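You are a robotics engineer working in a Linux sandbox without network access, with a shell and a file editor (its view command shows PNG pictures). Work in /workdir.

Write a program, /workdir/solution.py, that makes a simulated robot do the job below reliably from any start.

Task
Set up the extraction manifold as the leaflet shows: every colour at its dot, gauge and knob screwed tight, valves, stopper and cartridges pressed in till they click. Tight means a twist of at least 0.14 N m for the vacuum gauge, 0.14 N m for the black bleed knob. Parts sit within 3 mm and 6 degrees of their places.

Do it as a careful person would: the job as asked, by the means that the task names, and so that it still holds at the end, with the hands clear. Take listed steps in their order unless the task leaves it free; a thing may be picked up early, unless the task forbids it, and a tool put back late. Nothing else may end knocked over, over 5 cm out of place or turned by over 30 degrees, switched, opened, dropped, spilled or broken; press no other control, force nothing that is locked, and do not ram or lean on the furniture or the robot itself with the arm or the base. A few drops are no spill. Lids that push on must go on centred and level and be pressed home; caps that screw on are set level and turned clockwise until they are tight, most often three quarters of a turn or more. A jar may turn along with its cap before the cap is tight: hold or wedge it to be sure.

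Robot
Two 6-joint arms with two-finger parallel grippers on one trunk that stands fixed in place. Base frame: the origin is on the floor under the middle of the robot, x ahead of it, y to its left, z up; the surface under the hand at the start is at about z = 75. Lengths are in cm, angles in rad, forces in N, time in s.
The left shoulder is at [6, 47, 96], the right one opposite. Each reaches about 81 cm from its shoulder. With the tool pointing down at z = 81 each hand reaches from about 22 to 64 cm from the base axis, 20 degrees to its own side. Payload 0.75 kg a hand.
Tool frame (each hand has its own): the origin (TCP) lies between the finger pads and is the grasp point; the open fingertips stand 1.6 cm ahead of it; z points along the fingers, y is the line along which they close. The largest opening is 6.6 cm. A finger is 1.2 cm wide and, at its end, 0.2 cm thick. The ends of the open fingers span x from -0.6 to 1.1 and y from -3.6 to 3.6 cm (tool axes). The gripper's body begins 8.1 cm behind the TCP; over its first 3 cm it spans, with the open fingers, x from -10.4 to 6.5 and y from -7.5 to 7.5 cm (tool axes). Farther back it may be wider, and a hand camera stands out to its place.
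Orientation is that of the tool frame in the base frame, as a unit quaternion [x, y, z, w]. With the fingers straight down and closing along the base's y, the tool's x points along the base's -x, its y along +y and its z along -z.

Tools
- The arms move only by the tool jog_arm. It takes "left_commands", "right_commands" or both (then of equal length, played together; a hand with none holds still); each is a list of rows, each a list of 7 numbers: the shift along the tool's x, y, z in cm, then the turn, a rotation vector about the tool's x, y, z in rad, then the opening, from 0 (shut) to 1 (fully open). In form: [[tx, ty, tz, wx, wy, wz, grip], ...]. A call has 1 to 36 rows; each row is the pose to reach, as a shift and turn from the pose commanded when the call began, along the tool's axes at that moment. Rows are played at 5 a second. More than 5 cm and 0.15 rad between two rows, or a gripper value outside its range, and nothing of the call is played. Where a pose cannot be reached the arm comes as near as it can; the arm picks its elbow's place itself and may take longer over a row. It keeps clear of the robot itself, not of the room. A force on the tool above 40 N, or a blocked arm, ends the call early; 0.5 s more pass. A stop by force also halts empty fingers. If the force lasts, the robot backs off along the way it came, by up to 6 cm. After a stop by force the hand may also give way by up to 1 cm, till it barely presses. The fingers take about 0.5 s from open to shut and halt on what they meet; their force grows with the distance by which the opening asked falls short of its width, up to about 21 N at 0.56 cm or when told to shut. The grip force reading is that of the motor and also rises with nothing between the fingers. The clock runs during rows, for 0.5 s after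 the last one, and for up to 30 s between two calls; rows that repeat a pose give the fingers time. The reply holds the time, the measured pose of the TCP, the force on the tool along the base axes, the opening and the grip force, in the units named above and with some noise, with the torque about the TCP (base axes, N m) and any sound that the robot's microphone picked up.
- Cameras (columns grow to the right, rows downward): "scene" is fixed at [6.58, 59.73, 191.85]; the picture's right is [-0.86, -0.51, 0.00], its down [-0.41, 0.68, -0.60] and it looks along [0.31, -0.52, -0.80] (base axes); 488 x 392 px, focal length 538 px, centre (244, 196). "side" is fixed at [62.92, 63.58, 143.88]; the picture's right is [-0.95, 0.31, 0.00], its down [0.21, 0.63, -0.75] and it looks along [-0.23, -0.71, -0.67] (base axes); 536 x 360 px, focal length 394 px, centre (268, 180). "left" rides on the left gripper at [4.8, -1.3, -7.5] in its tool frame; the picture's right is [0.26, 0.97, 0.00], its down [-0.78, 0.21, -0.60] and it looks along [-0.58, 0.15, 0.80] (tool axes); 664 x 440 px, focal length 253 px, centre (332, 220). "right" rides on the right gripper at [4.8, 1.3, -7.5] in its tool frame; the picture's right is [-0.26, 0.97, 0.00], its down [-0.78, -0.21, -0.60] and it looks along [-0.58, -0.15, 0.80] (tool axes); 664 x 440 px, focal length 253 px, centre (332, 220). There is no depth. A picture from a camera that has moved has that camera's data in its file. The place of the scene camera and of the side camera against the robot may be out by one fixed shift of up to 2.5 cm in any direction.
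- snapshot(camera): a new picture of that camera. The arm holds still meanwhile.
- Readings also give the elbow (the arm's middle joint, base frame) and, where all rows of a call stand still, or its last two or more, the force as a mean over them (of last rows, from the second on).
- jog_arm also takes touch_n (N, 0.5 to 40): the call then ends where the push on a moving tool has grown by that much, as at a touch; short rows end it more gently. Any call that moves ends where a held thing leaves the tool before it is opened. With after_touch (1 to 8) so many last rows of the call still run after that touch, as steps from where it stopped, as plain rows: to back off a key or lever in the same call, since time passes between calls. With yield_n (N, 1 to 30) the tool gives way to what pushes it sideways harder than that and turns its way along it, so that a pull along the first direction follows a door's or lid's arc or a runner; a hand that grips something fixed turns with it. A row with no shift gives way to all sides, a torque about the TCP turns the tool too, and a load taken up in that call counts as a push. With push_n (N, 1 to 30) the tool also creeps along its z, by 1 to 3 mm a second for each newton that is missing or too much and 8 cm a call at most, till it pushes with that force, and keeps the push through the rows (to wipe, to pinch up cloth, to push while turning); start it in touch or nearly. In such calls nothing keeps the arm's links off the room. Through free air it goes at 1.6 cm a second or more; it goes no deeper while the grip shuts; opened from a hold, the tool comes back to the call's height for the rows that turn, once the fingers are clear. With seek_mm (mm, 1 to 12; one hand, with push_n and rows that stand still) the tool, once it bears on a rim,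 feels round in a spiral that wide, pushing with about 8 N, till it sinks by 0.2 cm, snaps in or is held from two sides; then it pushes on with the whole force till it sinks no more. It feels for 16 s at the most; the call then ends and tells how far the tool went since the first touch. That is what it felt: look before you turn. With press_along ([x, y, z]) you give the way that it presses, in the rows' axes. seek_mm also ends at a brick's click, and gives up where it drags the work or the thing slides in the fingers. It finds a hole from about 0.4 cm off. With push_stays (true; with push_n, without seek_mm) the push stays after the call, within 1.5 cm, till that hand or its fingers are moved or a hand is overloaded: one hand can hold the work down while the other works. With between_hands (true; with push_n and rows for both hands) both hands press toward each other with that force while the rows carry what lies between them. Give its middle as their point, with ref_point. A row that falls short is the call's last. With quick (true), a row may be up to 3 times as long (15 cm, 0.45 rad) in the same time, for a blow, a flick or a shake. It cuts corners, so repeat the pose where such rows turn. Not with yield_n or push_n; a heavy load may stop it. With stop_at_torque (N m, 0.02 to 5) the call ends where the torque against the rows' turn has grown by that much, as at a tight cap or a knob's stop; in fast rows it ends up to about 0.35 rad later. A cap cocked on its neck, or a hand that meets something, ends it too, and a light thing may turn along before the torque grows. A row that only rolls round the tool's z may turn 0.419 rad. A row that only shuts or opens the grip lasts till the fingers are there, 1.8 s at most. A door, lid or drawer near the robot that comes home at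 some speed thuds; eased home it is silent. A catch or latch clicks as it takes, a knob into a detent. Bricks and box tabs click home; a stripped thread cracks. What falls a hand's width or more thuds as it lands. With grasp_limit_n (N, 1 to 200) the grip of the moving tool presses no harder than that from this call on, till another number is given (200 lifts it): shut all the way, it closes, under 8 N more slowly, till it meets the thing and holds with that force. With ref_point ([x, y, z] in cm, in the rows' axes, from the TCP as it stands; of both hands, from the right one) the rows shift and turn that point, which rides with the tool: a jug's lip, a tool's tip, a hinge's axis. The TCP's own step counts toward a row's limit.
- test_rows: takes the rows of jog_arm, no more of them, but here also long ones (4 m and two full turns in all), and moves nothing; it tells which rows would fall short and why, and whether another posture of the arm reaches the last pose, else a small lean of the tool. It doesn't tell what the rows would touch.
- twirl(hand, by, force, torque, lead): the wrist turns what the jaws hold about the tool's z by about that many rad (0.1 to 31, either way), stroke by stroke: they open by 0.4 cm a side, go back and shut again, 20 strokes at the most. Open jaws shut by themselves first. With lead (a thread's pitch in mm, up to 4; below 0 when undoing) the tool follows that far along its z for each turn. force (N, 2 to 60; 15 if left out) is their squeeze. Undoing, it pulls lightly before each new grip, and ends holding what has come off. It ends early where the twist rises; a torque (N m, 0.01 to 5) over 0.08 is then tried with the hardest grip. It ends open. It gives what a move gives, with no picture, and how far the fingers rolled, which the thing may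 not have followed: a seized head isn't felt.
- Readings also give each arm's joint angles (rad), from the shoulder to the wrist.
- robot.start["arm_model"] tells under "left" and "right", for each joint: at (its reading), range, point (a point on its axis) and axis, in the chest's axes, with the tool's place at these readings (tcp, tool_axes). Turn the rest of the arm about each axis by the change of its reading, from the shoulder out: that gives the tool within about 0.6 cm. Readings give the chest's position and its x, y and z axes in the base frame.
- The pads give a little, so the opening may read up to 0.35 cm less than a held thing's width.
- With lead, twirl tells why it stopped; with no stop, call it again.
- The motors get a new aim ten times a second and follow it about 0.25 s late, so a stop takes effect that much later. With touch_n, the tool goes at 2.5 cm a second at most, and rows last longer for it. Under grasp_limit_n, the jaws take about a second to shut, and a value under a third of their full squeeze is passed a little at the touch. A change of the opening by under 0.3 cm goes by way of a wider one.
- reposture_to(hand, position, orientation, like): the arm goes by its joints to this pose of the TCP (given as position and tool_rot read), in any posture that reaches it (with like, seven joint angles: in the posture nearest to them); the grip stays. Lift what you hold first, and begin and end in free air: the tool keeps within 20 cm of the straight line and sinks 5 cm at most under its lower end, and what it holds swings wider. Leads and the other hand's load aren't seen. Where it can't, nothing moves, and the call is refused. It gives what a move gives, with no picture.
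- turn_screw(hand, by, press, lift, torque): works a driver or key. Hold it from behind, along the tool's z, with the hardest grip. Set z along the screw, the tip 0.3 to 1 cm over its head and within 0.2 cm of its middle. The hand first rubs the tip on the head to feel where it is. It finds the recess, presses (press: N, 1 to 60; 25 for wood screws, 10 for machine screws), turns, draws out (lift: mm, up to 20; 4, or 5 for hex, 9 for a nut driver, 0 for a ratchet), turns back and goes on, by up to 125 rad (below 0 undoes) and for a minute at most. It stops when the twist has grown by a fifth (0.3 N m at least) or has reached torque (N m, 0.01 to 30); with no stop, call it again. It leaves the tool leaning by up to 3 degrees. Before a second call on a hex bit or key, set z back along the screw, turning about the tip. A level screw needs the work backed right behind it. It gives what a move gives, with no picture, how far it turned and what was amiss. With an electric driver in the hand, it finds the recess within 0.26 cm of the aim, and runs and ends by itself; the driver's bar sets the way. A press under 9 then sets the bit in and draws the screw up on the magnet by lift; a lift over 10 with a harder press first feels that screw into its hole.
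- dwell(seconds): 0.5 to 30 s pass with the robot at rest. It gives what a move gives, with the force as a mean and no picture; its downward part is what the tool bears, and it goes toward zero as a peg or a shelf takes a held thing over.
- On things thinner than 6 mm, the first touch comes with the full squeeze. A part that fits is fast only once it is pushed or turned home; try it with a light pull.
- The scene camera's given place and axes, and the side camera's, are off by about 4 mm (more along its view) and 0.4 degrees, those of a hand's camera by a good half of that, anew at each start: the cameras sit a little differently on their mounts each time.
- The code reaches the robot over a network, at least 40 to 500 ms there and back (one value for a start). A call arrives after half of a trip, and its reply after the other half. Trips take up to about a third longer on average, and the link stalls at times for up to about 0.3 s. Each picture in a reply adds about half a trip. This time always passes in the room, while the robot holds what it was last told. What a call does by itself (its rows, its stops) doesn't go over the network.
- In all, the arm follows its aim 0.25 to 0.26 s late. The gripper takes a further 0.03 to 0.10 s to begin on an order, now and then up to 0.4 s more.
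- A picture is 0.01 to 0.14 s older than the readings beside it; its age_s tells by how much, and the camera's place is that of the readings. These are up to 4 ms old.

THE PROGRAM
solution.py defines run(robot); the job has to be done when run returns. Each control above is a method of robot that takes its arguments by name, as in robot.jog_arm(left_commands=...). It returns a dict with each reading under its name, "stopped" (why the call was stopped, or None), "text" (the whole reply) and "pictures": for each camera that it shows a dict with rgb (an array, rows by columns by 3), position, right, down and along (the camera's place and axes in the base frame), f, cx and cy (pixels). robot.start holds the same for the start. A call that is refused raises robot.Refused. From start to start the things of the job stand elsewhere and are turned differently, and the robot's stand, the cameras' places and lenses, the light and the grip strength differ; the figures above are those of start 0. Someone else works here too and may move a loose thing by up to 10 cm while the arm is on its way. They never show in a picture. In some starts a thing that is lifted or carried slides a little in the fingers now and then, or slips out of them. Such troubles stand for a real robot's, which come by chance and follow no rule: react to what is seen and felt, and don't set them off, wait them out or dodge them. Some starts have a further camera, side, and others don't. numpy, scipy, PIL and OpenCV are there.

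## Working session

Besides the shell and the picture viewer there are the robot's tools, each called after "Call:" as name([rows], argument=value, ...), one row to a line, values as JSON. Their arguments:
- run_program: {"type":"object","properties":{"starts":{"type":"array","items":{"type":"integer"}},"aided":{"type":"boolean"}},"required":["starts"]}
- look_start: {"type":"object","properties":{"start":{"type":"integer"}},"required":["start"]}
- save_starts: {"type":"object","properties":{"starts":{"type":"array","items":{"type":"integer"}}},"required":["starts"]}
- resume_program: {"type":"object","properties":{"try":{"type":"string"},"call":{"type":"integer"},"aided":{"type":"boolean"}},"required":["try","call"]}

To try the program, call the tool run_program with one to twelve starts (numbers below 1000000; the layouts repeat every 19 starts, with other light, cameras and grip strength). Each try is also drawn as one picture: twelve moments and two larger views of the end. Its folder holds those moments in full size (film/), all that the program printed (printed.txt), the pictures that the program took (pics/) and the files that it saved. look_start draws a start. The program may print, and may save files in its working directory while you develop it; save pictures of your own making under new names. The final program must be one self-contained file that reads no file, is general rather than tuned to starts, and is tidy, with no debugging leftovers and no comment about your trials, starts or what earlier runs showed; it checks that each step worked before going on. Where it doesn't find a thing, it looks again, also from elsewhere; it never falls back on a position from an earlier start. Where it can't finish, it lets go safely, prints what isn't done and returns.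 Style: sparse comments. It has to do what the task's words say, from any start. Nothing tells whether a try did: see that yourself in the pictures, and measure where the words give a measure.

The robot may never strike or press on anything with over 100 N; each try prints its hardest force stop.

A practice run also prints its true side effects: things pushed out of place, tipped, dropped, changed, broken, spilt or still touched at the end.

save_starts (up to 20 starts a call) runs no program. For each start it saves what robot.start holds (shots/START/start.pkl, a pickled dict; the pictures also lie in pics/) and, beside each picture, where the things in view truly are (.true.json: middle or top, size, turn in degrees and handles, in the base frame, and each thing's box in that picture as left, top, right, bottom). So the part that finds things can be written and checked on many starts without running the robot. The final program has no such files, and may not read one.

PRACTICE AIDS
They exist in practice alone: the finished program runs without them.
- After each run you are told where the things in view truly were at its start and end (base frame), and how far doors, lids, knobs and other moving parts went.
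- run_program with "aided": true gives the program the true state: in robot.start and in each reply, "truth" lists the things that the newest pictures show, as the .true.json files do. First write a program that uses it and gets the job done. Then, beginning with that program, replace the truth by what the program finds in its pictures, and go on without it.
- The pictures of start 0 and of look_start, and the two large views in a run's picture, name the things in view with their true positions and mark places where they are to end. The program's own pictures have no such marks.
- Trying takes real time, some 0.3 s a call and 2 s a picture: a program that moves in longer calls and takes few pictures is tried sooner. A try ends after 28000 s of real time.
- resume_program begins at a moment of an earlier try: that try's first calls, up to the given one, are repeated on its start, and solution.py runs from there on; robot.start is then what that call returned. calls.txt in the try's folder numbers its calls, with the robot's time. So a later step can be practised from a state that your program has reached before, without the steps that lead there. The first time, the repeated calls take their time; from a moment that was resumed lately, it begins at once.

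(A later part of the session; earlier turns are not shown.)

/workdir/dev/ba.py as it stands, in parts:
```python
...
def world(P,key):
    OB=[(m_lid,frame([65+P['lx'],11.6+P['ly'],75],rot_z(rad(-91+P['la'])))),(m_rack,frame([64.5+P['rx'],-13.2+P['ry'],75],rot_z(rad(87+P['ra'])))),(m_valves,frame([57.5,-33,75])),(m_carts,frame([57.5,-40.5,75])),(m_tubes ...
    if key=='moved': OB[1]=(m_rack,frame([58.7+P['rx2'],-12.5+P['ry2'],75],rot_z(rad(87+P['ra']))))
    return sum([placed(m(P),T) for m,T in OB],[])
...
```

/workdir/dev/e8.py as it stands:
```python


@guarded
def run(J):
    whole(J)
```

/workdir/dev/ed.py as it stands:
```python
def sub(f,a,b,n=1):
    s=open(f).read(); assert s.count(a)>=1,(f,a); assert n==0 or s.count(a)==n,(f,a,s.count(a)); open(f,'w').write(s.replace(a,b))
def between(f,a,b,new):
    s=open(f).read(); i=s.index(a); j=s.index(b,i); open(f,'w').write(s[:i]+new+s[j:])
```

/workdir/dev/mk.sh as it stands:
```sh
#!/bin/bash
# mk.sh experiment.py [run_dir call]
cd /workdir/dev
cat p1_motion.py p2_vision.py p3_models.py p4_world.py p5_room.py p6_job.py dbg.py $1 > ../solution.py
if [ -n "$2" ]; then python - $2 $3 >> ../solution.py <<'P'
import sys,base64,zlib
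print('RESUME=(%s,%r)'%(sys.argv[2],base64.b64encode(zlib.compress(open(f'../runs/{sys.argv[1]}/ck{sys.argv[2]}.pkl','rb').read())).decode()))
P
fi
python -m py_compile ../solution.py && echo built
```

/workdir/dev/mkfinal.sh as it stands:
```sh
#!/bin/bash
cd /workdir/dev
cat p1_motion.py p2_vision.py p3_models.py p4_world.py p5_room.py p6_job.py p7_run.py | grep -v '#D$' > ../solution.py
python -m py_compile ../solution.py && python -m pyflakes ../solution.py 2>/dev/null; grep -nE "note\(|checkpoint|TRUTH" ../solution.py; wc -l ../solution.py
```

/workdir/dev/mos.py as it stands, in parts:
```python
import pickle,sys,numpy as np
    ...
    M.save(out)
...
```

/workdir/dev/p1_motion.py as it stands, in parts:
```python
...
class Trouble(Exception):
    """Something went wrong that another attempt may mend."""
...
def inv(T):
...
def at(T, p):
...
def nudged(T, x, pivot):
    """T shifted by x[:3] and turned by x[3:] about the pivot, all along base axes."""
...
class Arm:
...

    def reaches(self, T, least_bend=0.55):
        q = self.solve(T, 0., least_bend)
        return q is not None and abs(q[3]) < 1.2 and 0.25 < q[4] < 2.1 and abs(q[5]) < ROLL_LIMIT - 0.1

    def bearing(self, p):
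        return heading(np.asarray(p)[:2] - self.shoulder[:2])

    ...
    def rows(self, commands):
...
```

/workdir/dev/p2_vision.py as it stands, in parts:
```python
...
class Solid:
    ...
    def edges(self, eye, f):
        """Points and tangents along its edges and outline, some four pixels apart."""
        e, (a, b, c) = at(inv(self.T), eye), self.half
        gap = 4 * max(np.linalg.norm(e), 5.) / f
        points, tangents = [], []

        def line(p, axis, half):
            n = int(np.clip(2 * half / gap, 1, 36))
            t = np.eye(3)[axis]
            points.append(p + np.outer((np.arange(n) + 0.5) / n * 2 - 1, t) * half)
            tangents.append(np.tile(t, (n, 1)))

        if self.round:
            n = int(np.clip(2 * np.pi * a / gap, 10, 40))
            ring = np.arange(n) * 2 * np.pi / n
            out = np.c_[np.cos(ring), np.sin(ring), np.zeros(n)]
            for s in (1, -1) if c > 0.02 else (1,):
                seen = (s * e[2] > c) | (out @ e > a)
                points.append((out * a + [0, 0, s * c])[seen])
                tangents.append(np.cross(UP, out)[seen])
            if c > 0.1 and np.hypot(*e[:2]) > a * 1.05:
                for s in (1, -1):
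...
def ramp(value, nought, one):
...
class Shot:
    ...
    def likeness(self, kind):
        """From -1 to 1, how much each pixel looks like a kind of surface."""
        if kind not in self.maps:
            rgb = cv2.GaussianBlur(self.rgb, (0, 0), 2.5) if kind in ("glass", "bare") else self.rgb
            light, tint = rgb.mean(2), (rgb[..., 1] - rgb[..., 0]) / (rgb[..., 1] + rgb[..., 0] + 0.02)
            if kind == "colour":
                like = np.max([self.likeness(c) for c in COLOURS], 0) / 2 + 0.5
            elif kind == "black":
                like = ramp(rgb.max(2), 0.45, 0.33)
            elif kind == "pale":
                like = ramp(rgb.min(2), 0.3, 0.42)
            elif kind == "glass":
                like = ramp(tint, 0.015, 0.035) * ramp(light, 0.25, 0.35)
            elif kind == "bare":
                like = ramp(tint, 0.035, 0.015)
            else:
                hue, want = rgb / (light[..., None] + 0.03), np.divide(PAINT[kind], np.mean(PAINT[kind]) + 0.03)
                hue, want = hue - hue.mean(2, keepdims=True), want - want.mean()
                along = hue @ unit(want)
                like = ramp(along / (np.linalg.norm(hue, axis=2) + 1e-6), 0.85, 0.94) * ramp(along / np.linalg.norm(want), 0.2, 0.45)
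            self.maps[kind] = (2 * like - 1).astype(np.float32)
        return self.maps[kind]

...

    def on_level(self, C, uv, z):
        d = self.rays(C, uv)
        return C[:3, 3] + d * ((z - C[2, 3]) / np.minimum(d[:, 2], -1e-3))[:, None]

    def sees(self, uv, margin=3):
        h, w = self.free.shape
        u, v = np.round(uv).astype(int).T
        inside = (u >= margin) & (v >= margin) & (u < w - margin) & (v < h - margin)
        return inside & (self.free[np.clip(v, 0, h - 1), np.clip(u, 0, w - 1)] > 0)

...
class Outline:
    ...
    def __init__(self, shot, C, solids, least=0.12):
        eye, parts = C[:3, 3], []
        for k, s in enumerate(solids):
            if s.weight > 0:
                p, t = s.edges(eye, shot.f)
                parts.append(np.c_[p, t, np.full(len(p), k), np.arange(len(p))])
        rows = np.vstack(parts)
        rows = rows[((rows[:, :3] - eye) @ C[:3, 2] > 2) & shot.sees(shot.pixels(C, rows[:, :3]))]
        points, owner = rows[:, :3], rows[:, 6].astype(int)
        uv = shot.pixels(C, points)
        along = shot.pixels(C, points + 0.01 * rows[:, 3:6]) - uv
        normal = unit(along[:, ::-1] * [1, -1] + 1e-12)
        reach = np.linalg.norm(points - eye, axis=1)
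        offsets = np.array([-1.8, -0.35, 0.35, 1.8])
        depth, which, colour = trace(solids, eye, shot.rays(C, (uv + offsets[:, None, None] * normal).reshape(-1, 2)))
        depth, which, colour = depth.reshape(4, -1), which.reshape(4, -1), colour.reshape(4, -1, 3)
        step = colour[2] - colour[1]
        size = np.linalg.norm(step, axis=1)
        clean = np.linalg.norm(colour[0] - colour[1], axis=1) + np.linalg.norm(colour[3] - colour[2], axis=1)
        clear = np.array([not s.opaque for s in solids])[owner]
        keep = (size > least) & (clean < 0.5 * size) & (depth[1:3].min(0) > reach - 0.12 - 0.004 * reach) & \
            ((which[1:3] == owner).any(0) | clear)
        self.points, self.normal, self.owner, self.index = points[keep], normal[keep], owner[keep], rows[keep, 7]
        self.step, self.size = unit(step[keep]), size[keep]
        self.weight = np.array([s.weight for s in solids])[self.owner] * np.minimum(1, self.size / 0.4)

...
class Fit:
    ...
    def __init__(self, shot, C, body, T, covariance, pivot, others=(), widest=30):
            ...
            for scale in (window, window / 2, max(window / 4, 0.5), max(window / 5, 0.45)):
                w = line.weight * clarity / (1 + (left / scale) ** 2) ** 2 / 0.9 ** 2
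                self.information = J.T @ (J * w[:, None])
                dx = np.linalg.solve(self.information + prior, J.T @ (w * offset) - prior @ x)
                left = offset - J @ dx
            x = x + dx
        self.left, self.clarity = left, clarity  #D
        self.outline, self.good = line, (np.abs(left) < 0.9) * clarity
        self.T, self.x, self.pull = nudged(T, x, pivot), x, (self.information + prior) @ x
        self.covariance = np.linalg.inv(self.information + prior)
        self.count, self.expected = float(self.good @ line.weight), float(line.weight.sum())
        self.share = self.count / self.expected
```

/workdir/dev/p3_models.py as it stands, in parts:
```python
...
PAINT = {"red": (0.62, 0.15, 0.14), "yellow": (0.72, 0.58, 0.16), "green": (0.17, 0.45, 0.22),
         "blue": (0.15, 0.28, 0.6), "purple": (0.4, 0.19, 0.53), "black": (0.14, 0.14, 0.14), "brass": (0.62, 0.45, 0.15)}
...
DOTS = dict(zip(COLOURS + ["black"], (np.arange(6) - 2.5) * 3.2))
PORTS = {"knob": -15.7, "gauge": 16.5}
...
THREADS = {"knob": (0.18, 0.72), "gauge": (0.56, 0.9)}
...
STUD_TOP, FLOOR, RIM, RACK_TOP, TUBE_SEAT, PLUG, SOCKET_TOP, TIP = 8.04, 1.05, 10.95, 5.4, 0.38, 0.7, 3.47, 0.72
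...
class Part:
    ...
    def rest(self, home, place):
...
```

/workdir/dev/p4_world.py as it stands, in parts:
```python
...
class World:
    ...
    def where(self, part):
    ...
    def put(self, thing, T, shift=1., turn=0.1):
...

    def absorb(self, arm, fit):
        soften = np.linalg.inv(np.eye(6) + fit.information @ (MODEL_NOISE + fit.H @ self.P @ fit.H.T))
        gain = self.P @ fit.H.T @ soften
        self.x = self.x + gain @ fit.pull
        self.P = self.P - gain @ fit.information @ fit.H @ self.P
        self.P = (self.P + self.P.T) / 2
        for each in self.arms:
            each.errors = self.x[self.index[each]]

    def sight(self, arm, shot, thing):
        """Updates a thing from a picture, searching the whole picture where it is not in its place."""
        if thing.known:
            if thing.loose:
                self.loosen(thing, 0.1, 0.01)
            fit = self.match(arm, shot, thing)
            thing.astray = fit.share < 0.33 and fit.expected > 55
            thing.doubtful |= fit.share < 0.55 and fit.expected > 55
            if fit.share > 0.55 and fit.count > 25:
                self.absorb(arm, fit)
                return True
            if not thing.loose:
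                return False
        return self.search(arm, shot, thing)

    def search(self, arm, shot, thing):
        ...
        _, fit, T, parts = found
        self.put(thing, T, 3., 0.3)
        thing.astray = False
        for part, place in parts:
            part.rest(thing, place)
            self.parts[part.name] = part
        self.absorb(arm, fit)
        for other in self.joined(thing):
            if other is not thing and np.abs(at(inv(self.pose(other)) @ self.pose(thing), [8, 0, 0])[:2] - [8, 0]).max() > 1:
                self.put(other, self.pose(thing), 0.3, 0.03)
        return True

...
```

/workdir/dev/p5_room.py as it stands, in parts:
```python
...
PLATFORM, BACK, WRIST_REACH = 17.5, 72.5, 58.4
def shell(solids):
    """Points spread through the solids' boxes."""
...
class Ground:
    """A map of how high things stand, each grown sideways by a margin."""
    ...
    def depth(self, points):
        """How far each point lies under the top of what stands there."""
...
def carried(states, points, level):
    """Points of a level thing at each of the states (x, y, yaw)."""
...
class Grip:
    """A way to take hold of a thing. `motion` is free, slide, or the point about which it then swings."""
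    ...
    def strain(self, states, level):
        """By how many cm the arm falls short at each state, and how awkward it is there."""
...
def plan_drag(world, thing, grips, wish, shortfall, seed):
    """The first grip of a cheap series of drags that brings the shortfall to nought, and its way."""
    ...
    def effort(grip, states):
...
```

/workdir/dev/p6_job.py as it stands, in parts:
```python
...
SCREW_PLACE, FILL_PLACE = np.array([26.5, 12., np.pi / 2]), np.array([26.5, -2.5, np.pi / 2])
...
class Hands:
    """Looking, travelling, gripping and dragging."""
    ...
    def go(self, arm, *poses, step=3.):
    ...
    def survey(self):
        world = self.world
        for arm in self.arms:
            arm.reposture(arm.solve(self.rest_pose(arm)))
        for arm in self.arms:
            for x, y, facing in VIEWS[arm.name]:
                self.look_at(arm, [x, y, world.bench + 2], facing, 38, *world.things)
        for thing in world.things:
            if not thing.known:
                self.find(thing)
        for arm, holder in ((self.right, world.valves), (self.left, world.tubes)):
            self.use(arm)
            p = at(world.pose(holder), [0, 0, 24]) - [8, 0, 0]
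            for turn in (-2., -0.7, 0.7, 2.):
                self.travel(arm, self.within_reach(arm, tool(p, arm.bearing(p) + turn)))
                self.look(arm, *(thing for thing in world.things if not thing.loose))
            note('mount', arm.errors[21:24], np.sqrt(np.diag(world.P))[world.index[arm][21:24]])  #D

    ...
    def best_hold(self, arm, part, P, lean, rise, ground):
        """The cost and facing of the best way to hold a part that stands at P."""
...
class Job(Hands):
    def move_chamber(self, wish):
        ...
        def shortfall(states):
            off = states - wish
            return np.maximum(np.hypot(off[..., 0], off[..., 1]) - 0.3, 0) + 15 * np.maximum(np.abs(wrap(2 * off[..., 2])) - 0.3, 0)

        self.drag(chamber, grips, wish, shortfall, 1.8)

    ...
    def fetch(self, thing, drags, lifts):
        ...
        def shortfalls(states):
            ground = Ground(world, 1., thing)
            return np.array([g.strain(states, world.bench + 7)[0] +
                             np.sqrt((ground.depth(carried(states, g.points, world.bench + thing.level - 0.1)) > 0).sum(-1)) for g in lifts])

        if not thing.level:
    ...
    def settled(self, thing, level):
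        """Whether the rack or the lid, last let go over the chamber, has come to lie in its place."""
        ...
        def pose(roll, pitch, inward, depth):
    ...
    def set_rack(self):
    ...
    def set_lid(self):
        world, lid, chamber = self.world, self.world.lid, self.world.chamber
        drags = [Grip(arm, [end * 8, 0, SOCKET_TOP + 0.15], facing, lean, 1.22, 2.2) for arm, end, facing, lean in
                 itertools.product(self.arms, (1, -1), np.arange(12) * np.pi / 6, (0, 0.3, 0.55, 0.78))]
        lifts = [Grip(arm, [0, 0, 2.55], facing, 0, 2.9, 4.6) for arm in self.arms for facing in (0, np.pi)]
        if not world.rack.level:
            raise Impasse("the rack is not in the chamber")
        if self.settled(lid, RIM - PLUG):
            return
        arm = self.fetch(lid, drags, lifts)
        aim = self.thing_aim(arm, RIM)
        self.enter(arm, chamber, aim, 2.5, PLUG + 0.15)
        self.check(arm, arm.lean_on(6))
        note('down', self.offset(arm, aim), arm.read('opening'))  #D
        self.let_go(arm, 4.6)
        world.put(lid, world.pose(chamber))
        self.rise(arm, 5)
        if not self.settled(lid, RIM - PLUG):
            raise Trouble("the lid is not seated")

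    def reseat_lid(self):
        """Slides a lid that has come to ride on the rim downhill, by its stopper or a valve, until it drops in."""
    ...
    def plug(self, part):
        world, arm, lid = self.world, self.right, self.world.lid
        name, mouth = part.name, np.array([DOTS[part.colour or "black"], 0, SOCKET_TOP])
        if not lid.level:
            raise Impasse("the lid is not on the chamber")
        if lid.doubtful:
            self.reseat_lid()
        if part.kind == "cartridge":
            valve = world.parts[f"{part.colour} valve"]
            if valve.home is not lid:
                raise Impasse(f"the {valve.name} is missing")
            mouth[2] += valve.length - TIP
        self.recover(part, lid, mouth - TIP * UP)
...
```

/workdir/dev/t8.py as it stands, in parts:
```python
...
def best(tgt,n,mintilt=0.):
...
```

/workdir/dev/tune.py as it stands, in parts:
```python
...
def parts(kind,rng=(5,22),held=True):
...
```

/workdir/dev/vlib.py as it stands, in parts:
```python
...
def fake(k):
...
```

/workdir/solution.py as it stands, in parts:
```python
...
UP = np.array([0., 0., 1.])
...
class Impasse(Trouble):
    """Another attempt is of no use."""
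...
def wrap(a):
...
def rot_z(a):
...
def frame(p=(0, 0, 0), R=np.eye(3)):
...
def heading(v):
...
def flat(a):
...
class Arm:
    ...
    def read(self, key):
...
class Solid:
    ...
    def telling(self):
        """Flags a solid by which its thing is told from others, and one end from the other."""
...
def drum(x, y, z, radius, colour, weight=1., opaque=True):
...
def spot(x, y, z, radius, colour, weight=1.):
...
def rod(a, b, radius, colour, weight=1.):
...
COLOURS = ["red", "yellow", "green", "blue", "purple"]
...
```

```bash
cd /workdir/dev; python - <<'E'
from ed import *
sub('p6_job.py','''        if not world.rack.level:
            raise Impasse("the rack is not in the chamber")
        if self.settled(lid''','''        if len(world.rack.parts) < len(COLOURS):
            raise Impasse("not all the tubes are in the chamber")
        if self.settled(lid''')
E
./mkfinal.sh; cat > unused.py <<'E'
import ast,collections,re
src=open('/workdir/solution.py').read(); t=ast.parse(src)
loads=collections.Counter()
for n in ast.walk(t):
    if isinstance(n,ast.Name) and isinstance(n.ctx,ast.Load): loads[n.id]+=1
    if isinstance(n,ast.Attribute) and isinstance(n.ctx,ast.Load): loads['.'+n.attr]+=1
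for n in ast.walk(t):
    if isinstance(n,(ast.FunctionDef,ast.ClassDef)) and not loads[n.name] and not loads['.'+n.name] and not n.name.startswith('__'): print('def',n.name,n.lineno)
    if isinstance(n,ast.Attribute) and isinstance(n.ctx,ast.Store) and not loads['.'+n.attr]: print('attr',n.attr,n.lineno)
    if isinstance(n,ast.FunctionDef):
        used={m.id for m in ast.walk(n) if isinstance(m,ast.Name) and isinstance(m.ctx,ast.Load)}
        for a in n.args.args:
            if a.arg not in used and a.arg!='self': print('arg',n.name,a.arg)
        for m in ast.walk(n):
            if isinstance(m,ast.Name) and isinstance(m.ctx,ast.Store) and m.id not in used and m.id!='_': print('local',n.name,m.id,m.lineno)
for n in t.body:
    if isinstance(n,ast.Assign):
        for m in ast.walk(n):
            if isinstance(m,ast.Name) and isinstance(m.ctx,ast.Store) and not loads[m.id] and not loads['.'+m.id]: print('global',m.id)
    if isinstance(n,(ast.Import,ast.ImportFrom)):
        for a in n.names:
            if not loads[a.asname or a.name]: print('import',a.name)
print([i+1 for i,l in enumerate(src.split('\n')) if len(l)>130])
E
python unused.py; grep -n '"bare"\|\.pivot\|\.index\b\|fit\.x\|\.expected\|\.grasp' ../solution.py | cut -c1-150
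```

```text
1935 ../solution.py
def run 1928
def reaches 195
local edges b 383
def on_level 543
arg absorb arm
local look_over world 1882
attr covariance 667
attr pivot 638
[531, 728, 751, 989, 1097, 1138, 1371, 1401, 1548, 1552, 1667]
515:            rgb = cv2.GaussianBlur(self.rgb, (0, 0), 2.5) if kind in ("glass", "bare") else self.rgb
525:            elif kind == "bare":
588:        self.points, self.normal, self.owner, self.index = points[keep], normal[keep], owner[keep], rows[keep, 7]
638:        self.T, self.pivot, self.share, self.count, self.expected = T, pivot, 0., 0., 0.
668:        self.count, self.expected = float(self.good @ line.weight), float(line.weight.sum())
669:        self.share = self.count / self.expected
715:        self.length, self.width, self.grasp = SIZES[kind]
732:        self.slots, self.band, self.seat, self.mouth, self.grasp = slots, band, seat, mouth, 2.
822:        self.index = {arm: 1 + k * n + np.arange(n) for k, arm in enumerate(arms)}
823:        self.index.update({thing: 1 + 2 * n + 3 * k + np.arange(3) for k, thing in enumerate(self.things)})
832:        a, b, yaw = x[self.index[thing]]
844:        i = self.index[thing]
851:        i = self.index[thing]
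866:        self.last_joints[arm], i = arm.joints, self.index[arm][6:12]
871:        arm.errors = self.x[self.index[arm]]
878:        for i in [0, *self.index[arm], *self.index[thing]]:
881:            H[:, i] = nudge(T, C @ inv(arm.camera(shot.T, x[self.index[arm]])) @ self.pose(thing, x), pivot) * 1e4
900:            each.errors = self.x[self.index[each]]
908:            thing.astray = fit.share < 0.33 and fit.expected > 55
909:            thing.doubtful |= fit.share < 0.55 and fit.expected > 55
1132:    beam, best = [(0., 0., world.x[world.index[thing]], [])], None
1196:    return pinch(at(P, [0, 0, part.grasp]), facing, lean, 0.05 if part.kind in PORTS else 0.27)
1364:            if shortfall(world.x[world.index[thing]]) <= enough:
1415:        aside = at(hold, [0, 0, load.grasp])[1]
1482:                p = at(world.where(part), [0, 0, part.grasp])
1485:                return at(part.place, [0, 0, part.grasp]) - at(seat, [0, 0, part.grasp])
1506:            p = at(world.where(part), [0, 0, part.grasp])
1605:        p = at(world.where(part), [0, 0, part.grasp + 0.05])
1621:            p = at(world.where(part), [0, 0, part.grasp + 4])
1659:        goal = world.x[world.index[world.chamber]]
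1671:        state = world.x[world.index[thing]]
```

```bash
cd /workdir/dev; python - <<'E'
from ed import *
between('p1_motion.py','    def reaches(self','    def bearing(','')
f='p2_vision.py'
between(f,'    def on_level(','    def sees(','')
sub(f,'e, (a, b, c) = at(inv(self.T), eye), self.half\n        gap = 4 *','e, (a, _, c) = at(inv(self.T), eye), self.half\n        pitch = 4 *')
sub(f,'2 * half / gap','2 * half / pitch'); sub(f,'np.pi * a / gap','np.pi * a / pitch')
sub(f,'if kind in ("glass", "bare") else','if kind == "glass" else')
sub(f,'''            elif kind == "bare":
                like = ramp(tint, 0.035, 0.015)
''','')
sub(f,'''                like = ramp(along / (np.linalg.norm(hue, axis=2) + 1e-6), 0.85, 0.94) * ramp(along / np.linalg.norm(want), 0.2, 0.45)
''','''                purity, strength = along / (np.linalg.norm(hue, axis=2) + 1e-6), along / np.linalg.norm(want)
                like = ramp(purity, 0.85, 0.94) * ramp(strength, 0.2, 0.45)
''')
sub(f,'np.c_[p, t, np.full(len(p), k), np.arange(len(p))]','np.c_[p, t, np.full(len(p), k)]')
sub(f,'self.points, self.normal, self.owner, self.index = points[keep], normal[keep], owner[keep], rows[keep, 7]','self.points, self.normal, self.owner = points[keep], normal[keep], owner[keep]')
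sub(f,'self.T, self.pivot, self.share, self.count, self.expected = T, pivot, 0., 0., 0.','self.T, self.share, self.count, self.expected = T, 0., 0., 0.')
sub(f,'''        self.T, self.x, self.pull = nudged(T, x, pivot), x, (self.information + prior) @ x
        self.covariance = np.linalg.inv(self.information + prior)
''','''        self.T, self.pull = nudged(T, x, pivot), (self.information + prior) @ x
        self.x = x  #D
''')
f='p4_world.py'
sub(f,'def absorb(self, arm, fit):','def absorb(self, fit):'); sub(f,'self.absorb(arm, fit)','self.absorb(fit)',0)
sub(f,'''        for each in self.arms:
            each.errors = self.x[self.index[each]]''','''        for arm in self.arms:
            arm.errors = self.x[self.index[arm]]''')
sub(f,'''            if other is not thing and np.abs(at(inv(self.pose(other)) @ self.pose(thing), [8, 0, 0])[:2] - [8, 0]).max() > 1:
''','''            if np.abs(at(inv(self.pose(other)) @ self.pose(thing), [8, 0, 0])[:2] - [8, 0]).max() > 1:
''')
sub('p6_job.py','''        world, arm, lid = self.world, self.right, self.world.lid
        if not lid.level:
            raise Impasse("the lid is not on the chamber")
        self.reseat_lid()''','''        arm, lid = self.right, self.world.lid
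        if not lid.level:
            raise Impasse("the lid is not on the chamber")
        self.reseat_lid()''')
E
./mkfinal.sh; python unused.py; awk 'length>125{print NR": "$0}' ../solution.py
```

```text
1925 ../solution.py
def run 1918
[718, 741, 979, 1087, 1128, 1361, 1391, 1538, 1542, 1657]
701:             "gauge": [drum(0, 0, (0, 1.47), 0.7, PAINT["brass"], 0.), drum(0, 0, (1.47, 3.06), 2.11, (0.42, 0.42, 0.42), 0.5),
702:                       spot(0, 0, 3.28, 1.93, (0.75, 0.75, 0.77), 0.5), spot(0, 0, 3.32, 0.175, (0.2, 0.2, 0.2), 2).telling()],
718:     """Something that stands on the bench or the chamber: its solids, the surfaces by which it is searched for, and its outer size."""
736:     body += [rod([x, -4.9, 1.85], [x, -4.88, 1.85], 0.46, np.array(PAINT[c]) * 0.6 + 0.18).telling() for c, x in DOTS.items()]
741:                  rod([s * 11.77, 0, z], [x - s * 0.86, 0, z], 0.49, brass), rod([s * 11.27, 0, z], [s * 11.77, 0, z], 0.8, brass, 0)]
979:             ring = [middle + 0.7 * flat(heading(C[:2, 3] - middle[:2]) + a) + [0, 0, z] for a in (-0.7, 0, 0.7) for z in (-0.3, 0, 0.3)]
1087:         short = np.maximum(far - WRIST_REACH, 0) + np.maximum(24 - far, 0) + 10 * np.maximum(roll - (1.1 if self.lean else 2.7), 0)
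1128:             for grip in sorted(usable, key=lambda g: effort(g, state) - 100 * (g is last))[:3 if legs and len(usable) > 30 else 12]:
1244:         route = ends[:2] * int(poses[0][2, 3] - arm.pose[2, 3] > 6) + poses + ends[:1:-1] * int(poses[-1][2, 3] - T[2, 3] > 6)
1361:             poses = [frame([x, y, world.bench + 0.1] + error * (1 - k / len(way)), rot_z(yaw)) for k, (x, y, yaw) in enumerate(way)]
1381:             out.append((1e3 * (far > WRIST_REACH or (lean > 0 and roll > 1.2)) + roll + 10 * touching[0] + touching[1], facing))
1391:             (a, here), (b, there) = (self.best_hold(arm, part, P, lean, r, ground) for P, r in ((world.where(part), rise), (goal, headroom)))
1538:             grips += [Grip(arm, [side * 10.97, 0, z], flip + np.pi / 2, 0, 0.6, 3., motion) for motion in ("slide", (-side * 9.8, 0, 0))]
1542:             return np.maximum(np.hypot(off[..., 0], off[..., 1]) - 0.3, 0) + 15 * np.maximum(np.abs(wrap(2 * off[..., 2])) - 0.3, 0)
1657:                              np.sqrt((ground.depth(carried(states, g.points, world.bench + thing.level - 0.1)) > 0).sum(-1)) for g in lifts])
```

```bash
cd /workdir/dev; python - <<'E'
from ed import *
f='p3_models.py'
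sub(f,'''            "gauge": [drum(0, 0, (0, 1.47), 0.7, PAINT["brass"], 0.), drum(0, 0, (1.47, 3.06), 2.11, (0.42, 0.42, 0.42), 0.5),
                      spot(0, 0, 3.28, 1.93, (0.75, 0.75, 0.77), 0.5), spot(0, 0, 3.32, 0.175, (0.2, 0.2, 0.2), 2).telling()],
''','''            "gauge": [drum(0, 0, (0, 1.47), 0.7, PAINT["brass"], 0.),
                      drum(0, 0, (1.47, 3.06), 2.11, (0.42, 0.42, 0.42), 0.5),
                      spot(0, 0, 3.28, 1.93, (0.75, 0.75, 0.77), 0.5),
                      spot(0, 0, 3.32, 0.175, (0.2, 0.2, 0.2), 2).telling()],
''')
sub(f,'"""Something that stands on the bench or the chamber: its solids, the surfaces by which it is searched for, and its outer size."""','"""Something on the bench or the chamber: its solids, the surfaces by which it is searched for, its outer size."""')
sub(f,'''    body += [rod([x, -4.9, 1.85], [x, -4.88, 1.85], 0.46, np.array(PAINT[c]) * 0.6 + 0.18).telling() for c, x in DOTS.items()]
''','''    body += [rod([x, -4.9, 1.85], [x, -4.88, 1.85], 0.46, np.array(PAINT[c]) * 0.6 + 0.18).telling()
             for c, x in DOTS.items()]
''')
sub(f,'''                 rod([s * 11.77, 0, z], [x - s * 0.86, 0, z], 0.49, brass), rod([s * 11.27, 0, z], [s * 11.77, 0, z], 0.8, brass, 0)]
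''','''                 rod([s * 11.77, 0, z], [x - s * 0.86, 0, z], 0.49, brass),
                 rod([s * 11.27, 0, z], [s * 11.77, 0, z], 0.8, brass, 0)]
''')
sub('p4_world.py','''            ring = [middle + 0.7 * flat(heading(C[:2, 3] - middle[:2]) + a) + [0, 0, z] for a in (-0.7, 0, 0.7) for z in (-0.3, 0, 0.3)]
''','''            front = heading(C[:2, 3] - middle[:2])
            ring = [middle + 0.7 * flat(front + a) + z * UP for a in (-0.7, 0, 0.7) for z in (-0.3, 0, 0.3)]
''')
f='p5_room.py'
sub(f,'''        short = np.maximum(far - WRIST_REACH, 0) + np.maximum(24 - far, 0) + 10 * np.maximum(roll - (1.1 if self.lean else 2.7), 0)
''','''        most_roll = 1.1 if self.lean else 2.7
        short = np.maximum(far - WRIST_REACH, 0) + np.maximum(24 - far, 0) + 10 * np.maximum(roll - most_roll, 0)
''')
sub(f,'''            for grip in sorted(usable, key=lambda g: effort(g, state) - 100 * (g is last))[:3 if legs and len(usable) > 30 else 12]:
''','''            usable.sort(key=lambda g: effort(g, state) - 100 * (g is last))
            for grip in usable[:3 if legs and len(usable) > 30 else 12]:
''')
f='p6_job.py'
sub(f,'''        route = ends[:2] * int(poses[0][2, 3] - arm.pose[2, 3] > 6) + poses + ends[:1:-1] * int(poses[-1][2, 3] - T[2, 3] > 6)
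        self.go(arm, *route, T, step=step)
''','''        rising = ends[:2] if poses[0][2, 3] - arm.pose[2, 3] > 6 else []
        sinking = ends[:1:-1] if poses[-1][2, 3] - T[2, 3] > 6 else []
        self.go(arm, *rising, *poses, *sinking, T, step=step)
''')
sub(f,'''            poses = [frame([x, y, world.bench + 0.1] + error * (1 - k / len(way)), rot_z(yaw)) for k, (x, y, yaw) in enumerate(way)]
''','''            poses = [frame([x, y, world.bench + 0.1] + error * (1 - k / len(way)), rot_z(yaw))
                     for k, (x, y, yaw) in enumerate(way)]
''')
sub(f,'''            out.append((1e3 * (far > WRIST_REACH or (lean > 0 and roll > 1.2)) + roll + 10 * touching[0] + touching[1], facing))
''','''            beyond = far > WRIST_REACH or (lean > 0 and roll > 1.2)
            out.append((1e3 * beyond + roll + 10 * touching[0] + touching[1], facing))
''')
sub(f,'''            (a, here), (b, there) = (self.best_hold(arm, part, P, lean, r, ground) for P, r in ((world.where(part), rise), (goal, headroom)))
            options.append((a + b + 8 * lean, lean, here, there))
''','''            taking, here = self.best_hold(arm, part, world.where(part), lean, rise, ground)
            setting, there = self.best_hold(arm, part, goal, lean, headroom, ground)
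            options.append((taking + setting + 8 * lean, lean, here, there))
''')
sub(f,'''            grips += [Grip(arm, [side * 10.97, 0, z], flip + np.pi / 2, 0, 0.6, 3., motion) for motion in ("slide", (-side * 9.8, 0, 0))]
''','''            grips += [Grip(arm, [side * 10.97, 0, z], flip + np.pi / 2, 0, 0.6, 3., motion)
                      for motion in ("slide", (-side * 9.8, 0, 0))]
''')
sub(f,'''            off = states - wish
            return np.maximum(np.hypot(off[..., 0], off[..., 1]) - 0.3, 0) + 15 * np.maximum(np.abs(wrap(2 * off[..., 2])) - 0.3, 0)
''','''            off = states - wish
            distance, turn = np.hypot(off[..., 0], off[..., 1]), np.abs(wrap(2 * off[..., 2]))
            return np.maximum(distance - 0.3, 0) + 15 * np.maximum(turn - 0.3, 0)
''')
sub(f,'''            ground = Ground(world, 1., thing)
            return np.array([g.strain(states, world.bench + 7)[0] +
                             np.sqrt((ground.depth(carried(states, g.points, world.bench + thing.level - 0.1)) > 0).sum(-1)) for g in lifts])
''','''            ground, level = Ground(world, 1., thing), world.bench + thing.level - 0.1
            return np.array([g.strain(states, world.bench + 7)[0] +
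                             np.sqrt((ground.depth(carried(states, g.points, level)) > 0).sum(-1)) for g in lifts])
''')
E
./mkfinal.sh; python unused.py; awk 'length>125{print NR": "$0}' ../solution.py; ls; nproc
```

```text
1938 ../solution.py
def run 1931
[]
a1.py
a2.py
a3.py
a4.py
a5.py
ba.py
base0.py
crop.py
dbg.py
e1.py
e10.py
e11.py
e2.py
e3.py
e4.py
e5.py
e6.py
e7.py
e8.py
e9.py
ed.py
kin.py
lay.py
lg.py
mk.sh
mkfinal.sh
models0.py
mos.py
nt.sh
p1_motion.py
p2_vision.py
p3_models.py
p4_world.py
p5_room.py
p6_job.py
p7_run.py
score.py
t1.py
t10.py
t11.py
t12.py
t13.py
t14.py
t15.py
t16.py
t17.py
t18.py
t19.py
t2.py
t20.py
t21.py
t22.py
t23.py
t24.py
t25.py
t26.py
t27.py
t28.py
t29.py
t3.py
t30.py
t31.py
t32.py
t33.py
t4.py
t5.py
t6.py
t7.py
t8.py
t9.py
tune.py
unused.py
vlib.py
2
```

```bash
cd /workdir/dev; cat > t34.py <<'E'
from vlib import *
import sys,time
class Done(Exception): pass
def ideal(self, thing, grips, wish, shortfall, enough):
    world=self.world
    for n in range(8):
        if shortfall(world.x[world.index[thing]]) <= enough:
            self.log.append(f'{thing.name[:3]}{n}/{self.cost:.0f}'); self.cost=0; return
        self.drags+=1
        grip,way=plan_drag(world,thing,grips,wish,shortfall,self.drags); self.cost=max(self.cost,plan_drag.best[0])
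        world.x[world.index[thing]]=way[-1]+rng.normal(0,[.3,.3,.02])
    raise Trouble('follow '+thing.name)
Hands.drag=ideal
Hands.find=lambda s,t:None
Hands.look_at=lambda s,*a:None
Job.settled=lambda s,*a:False
def th(s,thing,grip):
    st=s.world.x[s.world.index[thing]]
    raise Done(grip.arm.name[0]+'%.1f'%grip.strain(st,s.world.bench+7)[0])
Hands.take_hold=th
def free(W,thing,m=1.0):
    g=Ground(W,m,thing); st=W.x[W.index[thing]]
    return (g.depth(carried(st,shell(thing.blocks)*[1,1,0]+[0,0,.2],W.bench))>0).sum()==0
for seed in range(int(sys.argv[1]),int(sys.argv[2])):
    rng=np.random.default_rng(seed); J=fake(int(rng.integers(19))); W=J.world; J.log=[]; J.cost=0
    for t in (W.chamber,W.rack,W.lid): t.known=False
    for t,(xr,yr) in ((W.chamber,((30,48),(-24,-3))),(W.rack,((40,68),(-32,-10))),(W.lid,((42,67),(-4,16)))):
        for _ in range(2000):
            W.put(t,frame([rng.uniform(*xr),rng.uniform(*yr),75],rot_z(rng.uniform(-np.pi,np.pi) if rng.random()<.5 else rng.choice([-1,1])*np.pi/2+rng.normal(0,.2))),.1,.01)
            if free(W,t,1.5): break
        else: break
    else:
        start=[W.x[W.index[t]].copy() for t in (W.chamber,W.rack,W.lid)]; t0=time.time()
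        try:
            J.move_chamber(SCREW_PLACE)
            for n in PORTS: W.parts[n].rest(W.chamber,frame([PORTS[n],0,STUD_TOP-THREADS[n][1]]))
            try: J.set_rack()
            except Done as d: J.log.append(str(d))
            W.rack.level=FLOOR; W.put(W.rack,W.pose(W.chamber))
            for c in COLOURS: W.parts[c+' tube'].rest(W.rack,frame([DOTS[c],0,TUBE_SEAT]))
            try: J.set_lid()
            except Done as d: J.log.append(str(d))
            res='ok'
        except Trouble as e: res='FAIL '+str(e)
        print(seed,res,*J.log,'| %.0fs'%(time.time()-t0),W.x[W.index[W.tubes]][1],*start,flush=True)
E
(timeout 560 python t34.py 0 200 > /tmp/mc1.txt 2>&1 &) ; timeout 560 python t34.py 1000 1200 > /tmp/mc2.txt 2>&1; cat /tmp/mc1.txt /tmp/mc2.txt | wc -l; grep -h -v " ok " /tmp/mc1.txt /tmp/mc2.txt | head -40; head -12 /tmp/mc1.txt
```

```text
132
52 FAIL there is no way to drag the chamber | 6s 28.5 [ 40.34 -13.09   0.32] [ 63.   -17.26  -1.85] [42.65  7.54 -0.32]
0 ok cha2/30 cha3/28 rac1/16 r0.0 cha0/0 lid1/23 r0.3 | 14s 28.5 [ 46.43 -11.26   1.43] [ 60.57 -16.35  -1.31] [64.25 12.45 -1.68]
1 ok cha2/38 cha1/15 rac1/14 r0.0 cha0/0 lid1/21 r0.0 | 9s 28.5 [37.62 -6.62  0.31] [ 41.11 -20.37  -2.75] [63.    6.19  1.47]
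2 ok cha3/43 cha1/15 rac1/13 r0.0 cha0/0 lid1/20 r0.0 | 8s 23.5 [35.37 -6.9   0.63] [ 58.41 -19.63  -0.42] [61.84 -2.95  1.91]
3 ok cha1/16 cha1/15 rac0/0 r0.0 cha0/0 lid1/21 r0.0 | 1s 23.5 [34.26 -7.17 -1.66] [ 52.13 -21.46   1.47] [59.41  1.85  2.97]
4 ok cha3/43 cha1/15 rac0/0 r0.0 cha0/0 lid1/20 r0.0 | 9s 28.5 [39.2  -3.5   0.67] [ 54.62 -17.89  -1.37] [63.21  2.83  1.54]
5 ok cha3/48 cha1/15 rac0/0 r0.0 cha0/0 lid1/15 l0.0 | 10s 28.5 [ 44.54 -13.18  -2.8 ] [ 50.73 -23.01  -2.84] [54.33  9.53  0.35]
6 ok cha2/36 cha1/15 rac1/15 r0.0 cha0/0 lid1/18 l0.0 | 8s 28.5 [ 36.18 -16.25   3.06] [ 55.1  -10.65   2.48] [58.35  7.84 -0.32]
7 ok cha1/27 cha1/15 rac0/0 r0.0 cha0/0 lid1/16 r0.0 | 3s 18.5 [ 38.42 -17.64  -1.54] [ 52.46 -20.9    1.48] [57.31 -3.12  0.09]
8 ok cha3/44 cha1/15 rac1/16 r0.0 cha0/0 lid1/26 r0.0 | 13s 28.5 [ 47.77 -17.31  -2.03] [ 62.64 -18.58   1.55] [61.89 12.83 -1.73]
9 ok cha2/37 cha1/15 rac1/34 r0.0 cha0/0 lid1/19 r0.0 | 7s 28.5 [ 35.16 -11.33   1.8 ] [ 65.63 -13.07  -1.74] [61.17  6.32 -1.91]
10 ok cha1/16 cha1/15 rac1/21 r0.0 cha0/0 lid1/13 l0.0 | 1s 28.5 [32.45 -9.53  1.67] [ 61.09 -13.8    1.2 ] [45.86  1.   -1.54]
11 ok cha3/45 cha1/15 rac0/0 r0.0 cha0/0 lid1/20 r0.0 | 8s 18.5 [ 38.99 -11.37  -2.21] [ 57.41 -23.88  -1.43] [64.39 -3.46  1.69]
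```

```bash
cd /workdir/dev; grep -h "passed its limit" ../runs/*/notes.txt | grep -o "limit at [0-9]* N" | sort | uniq -c; ./mk.sh e8.py
```

```text
      5 limit at 40 N
built
```

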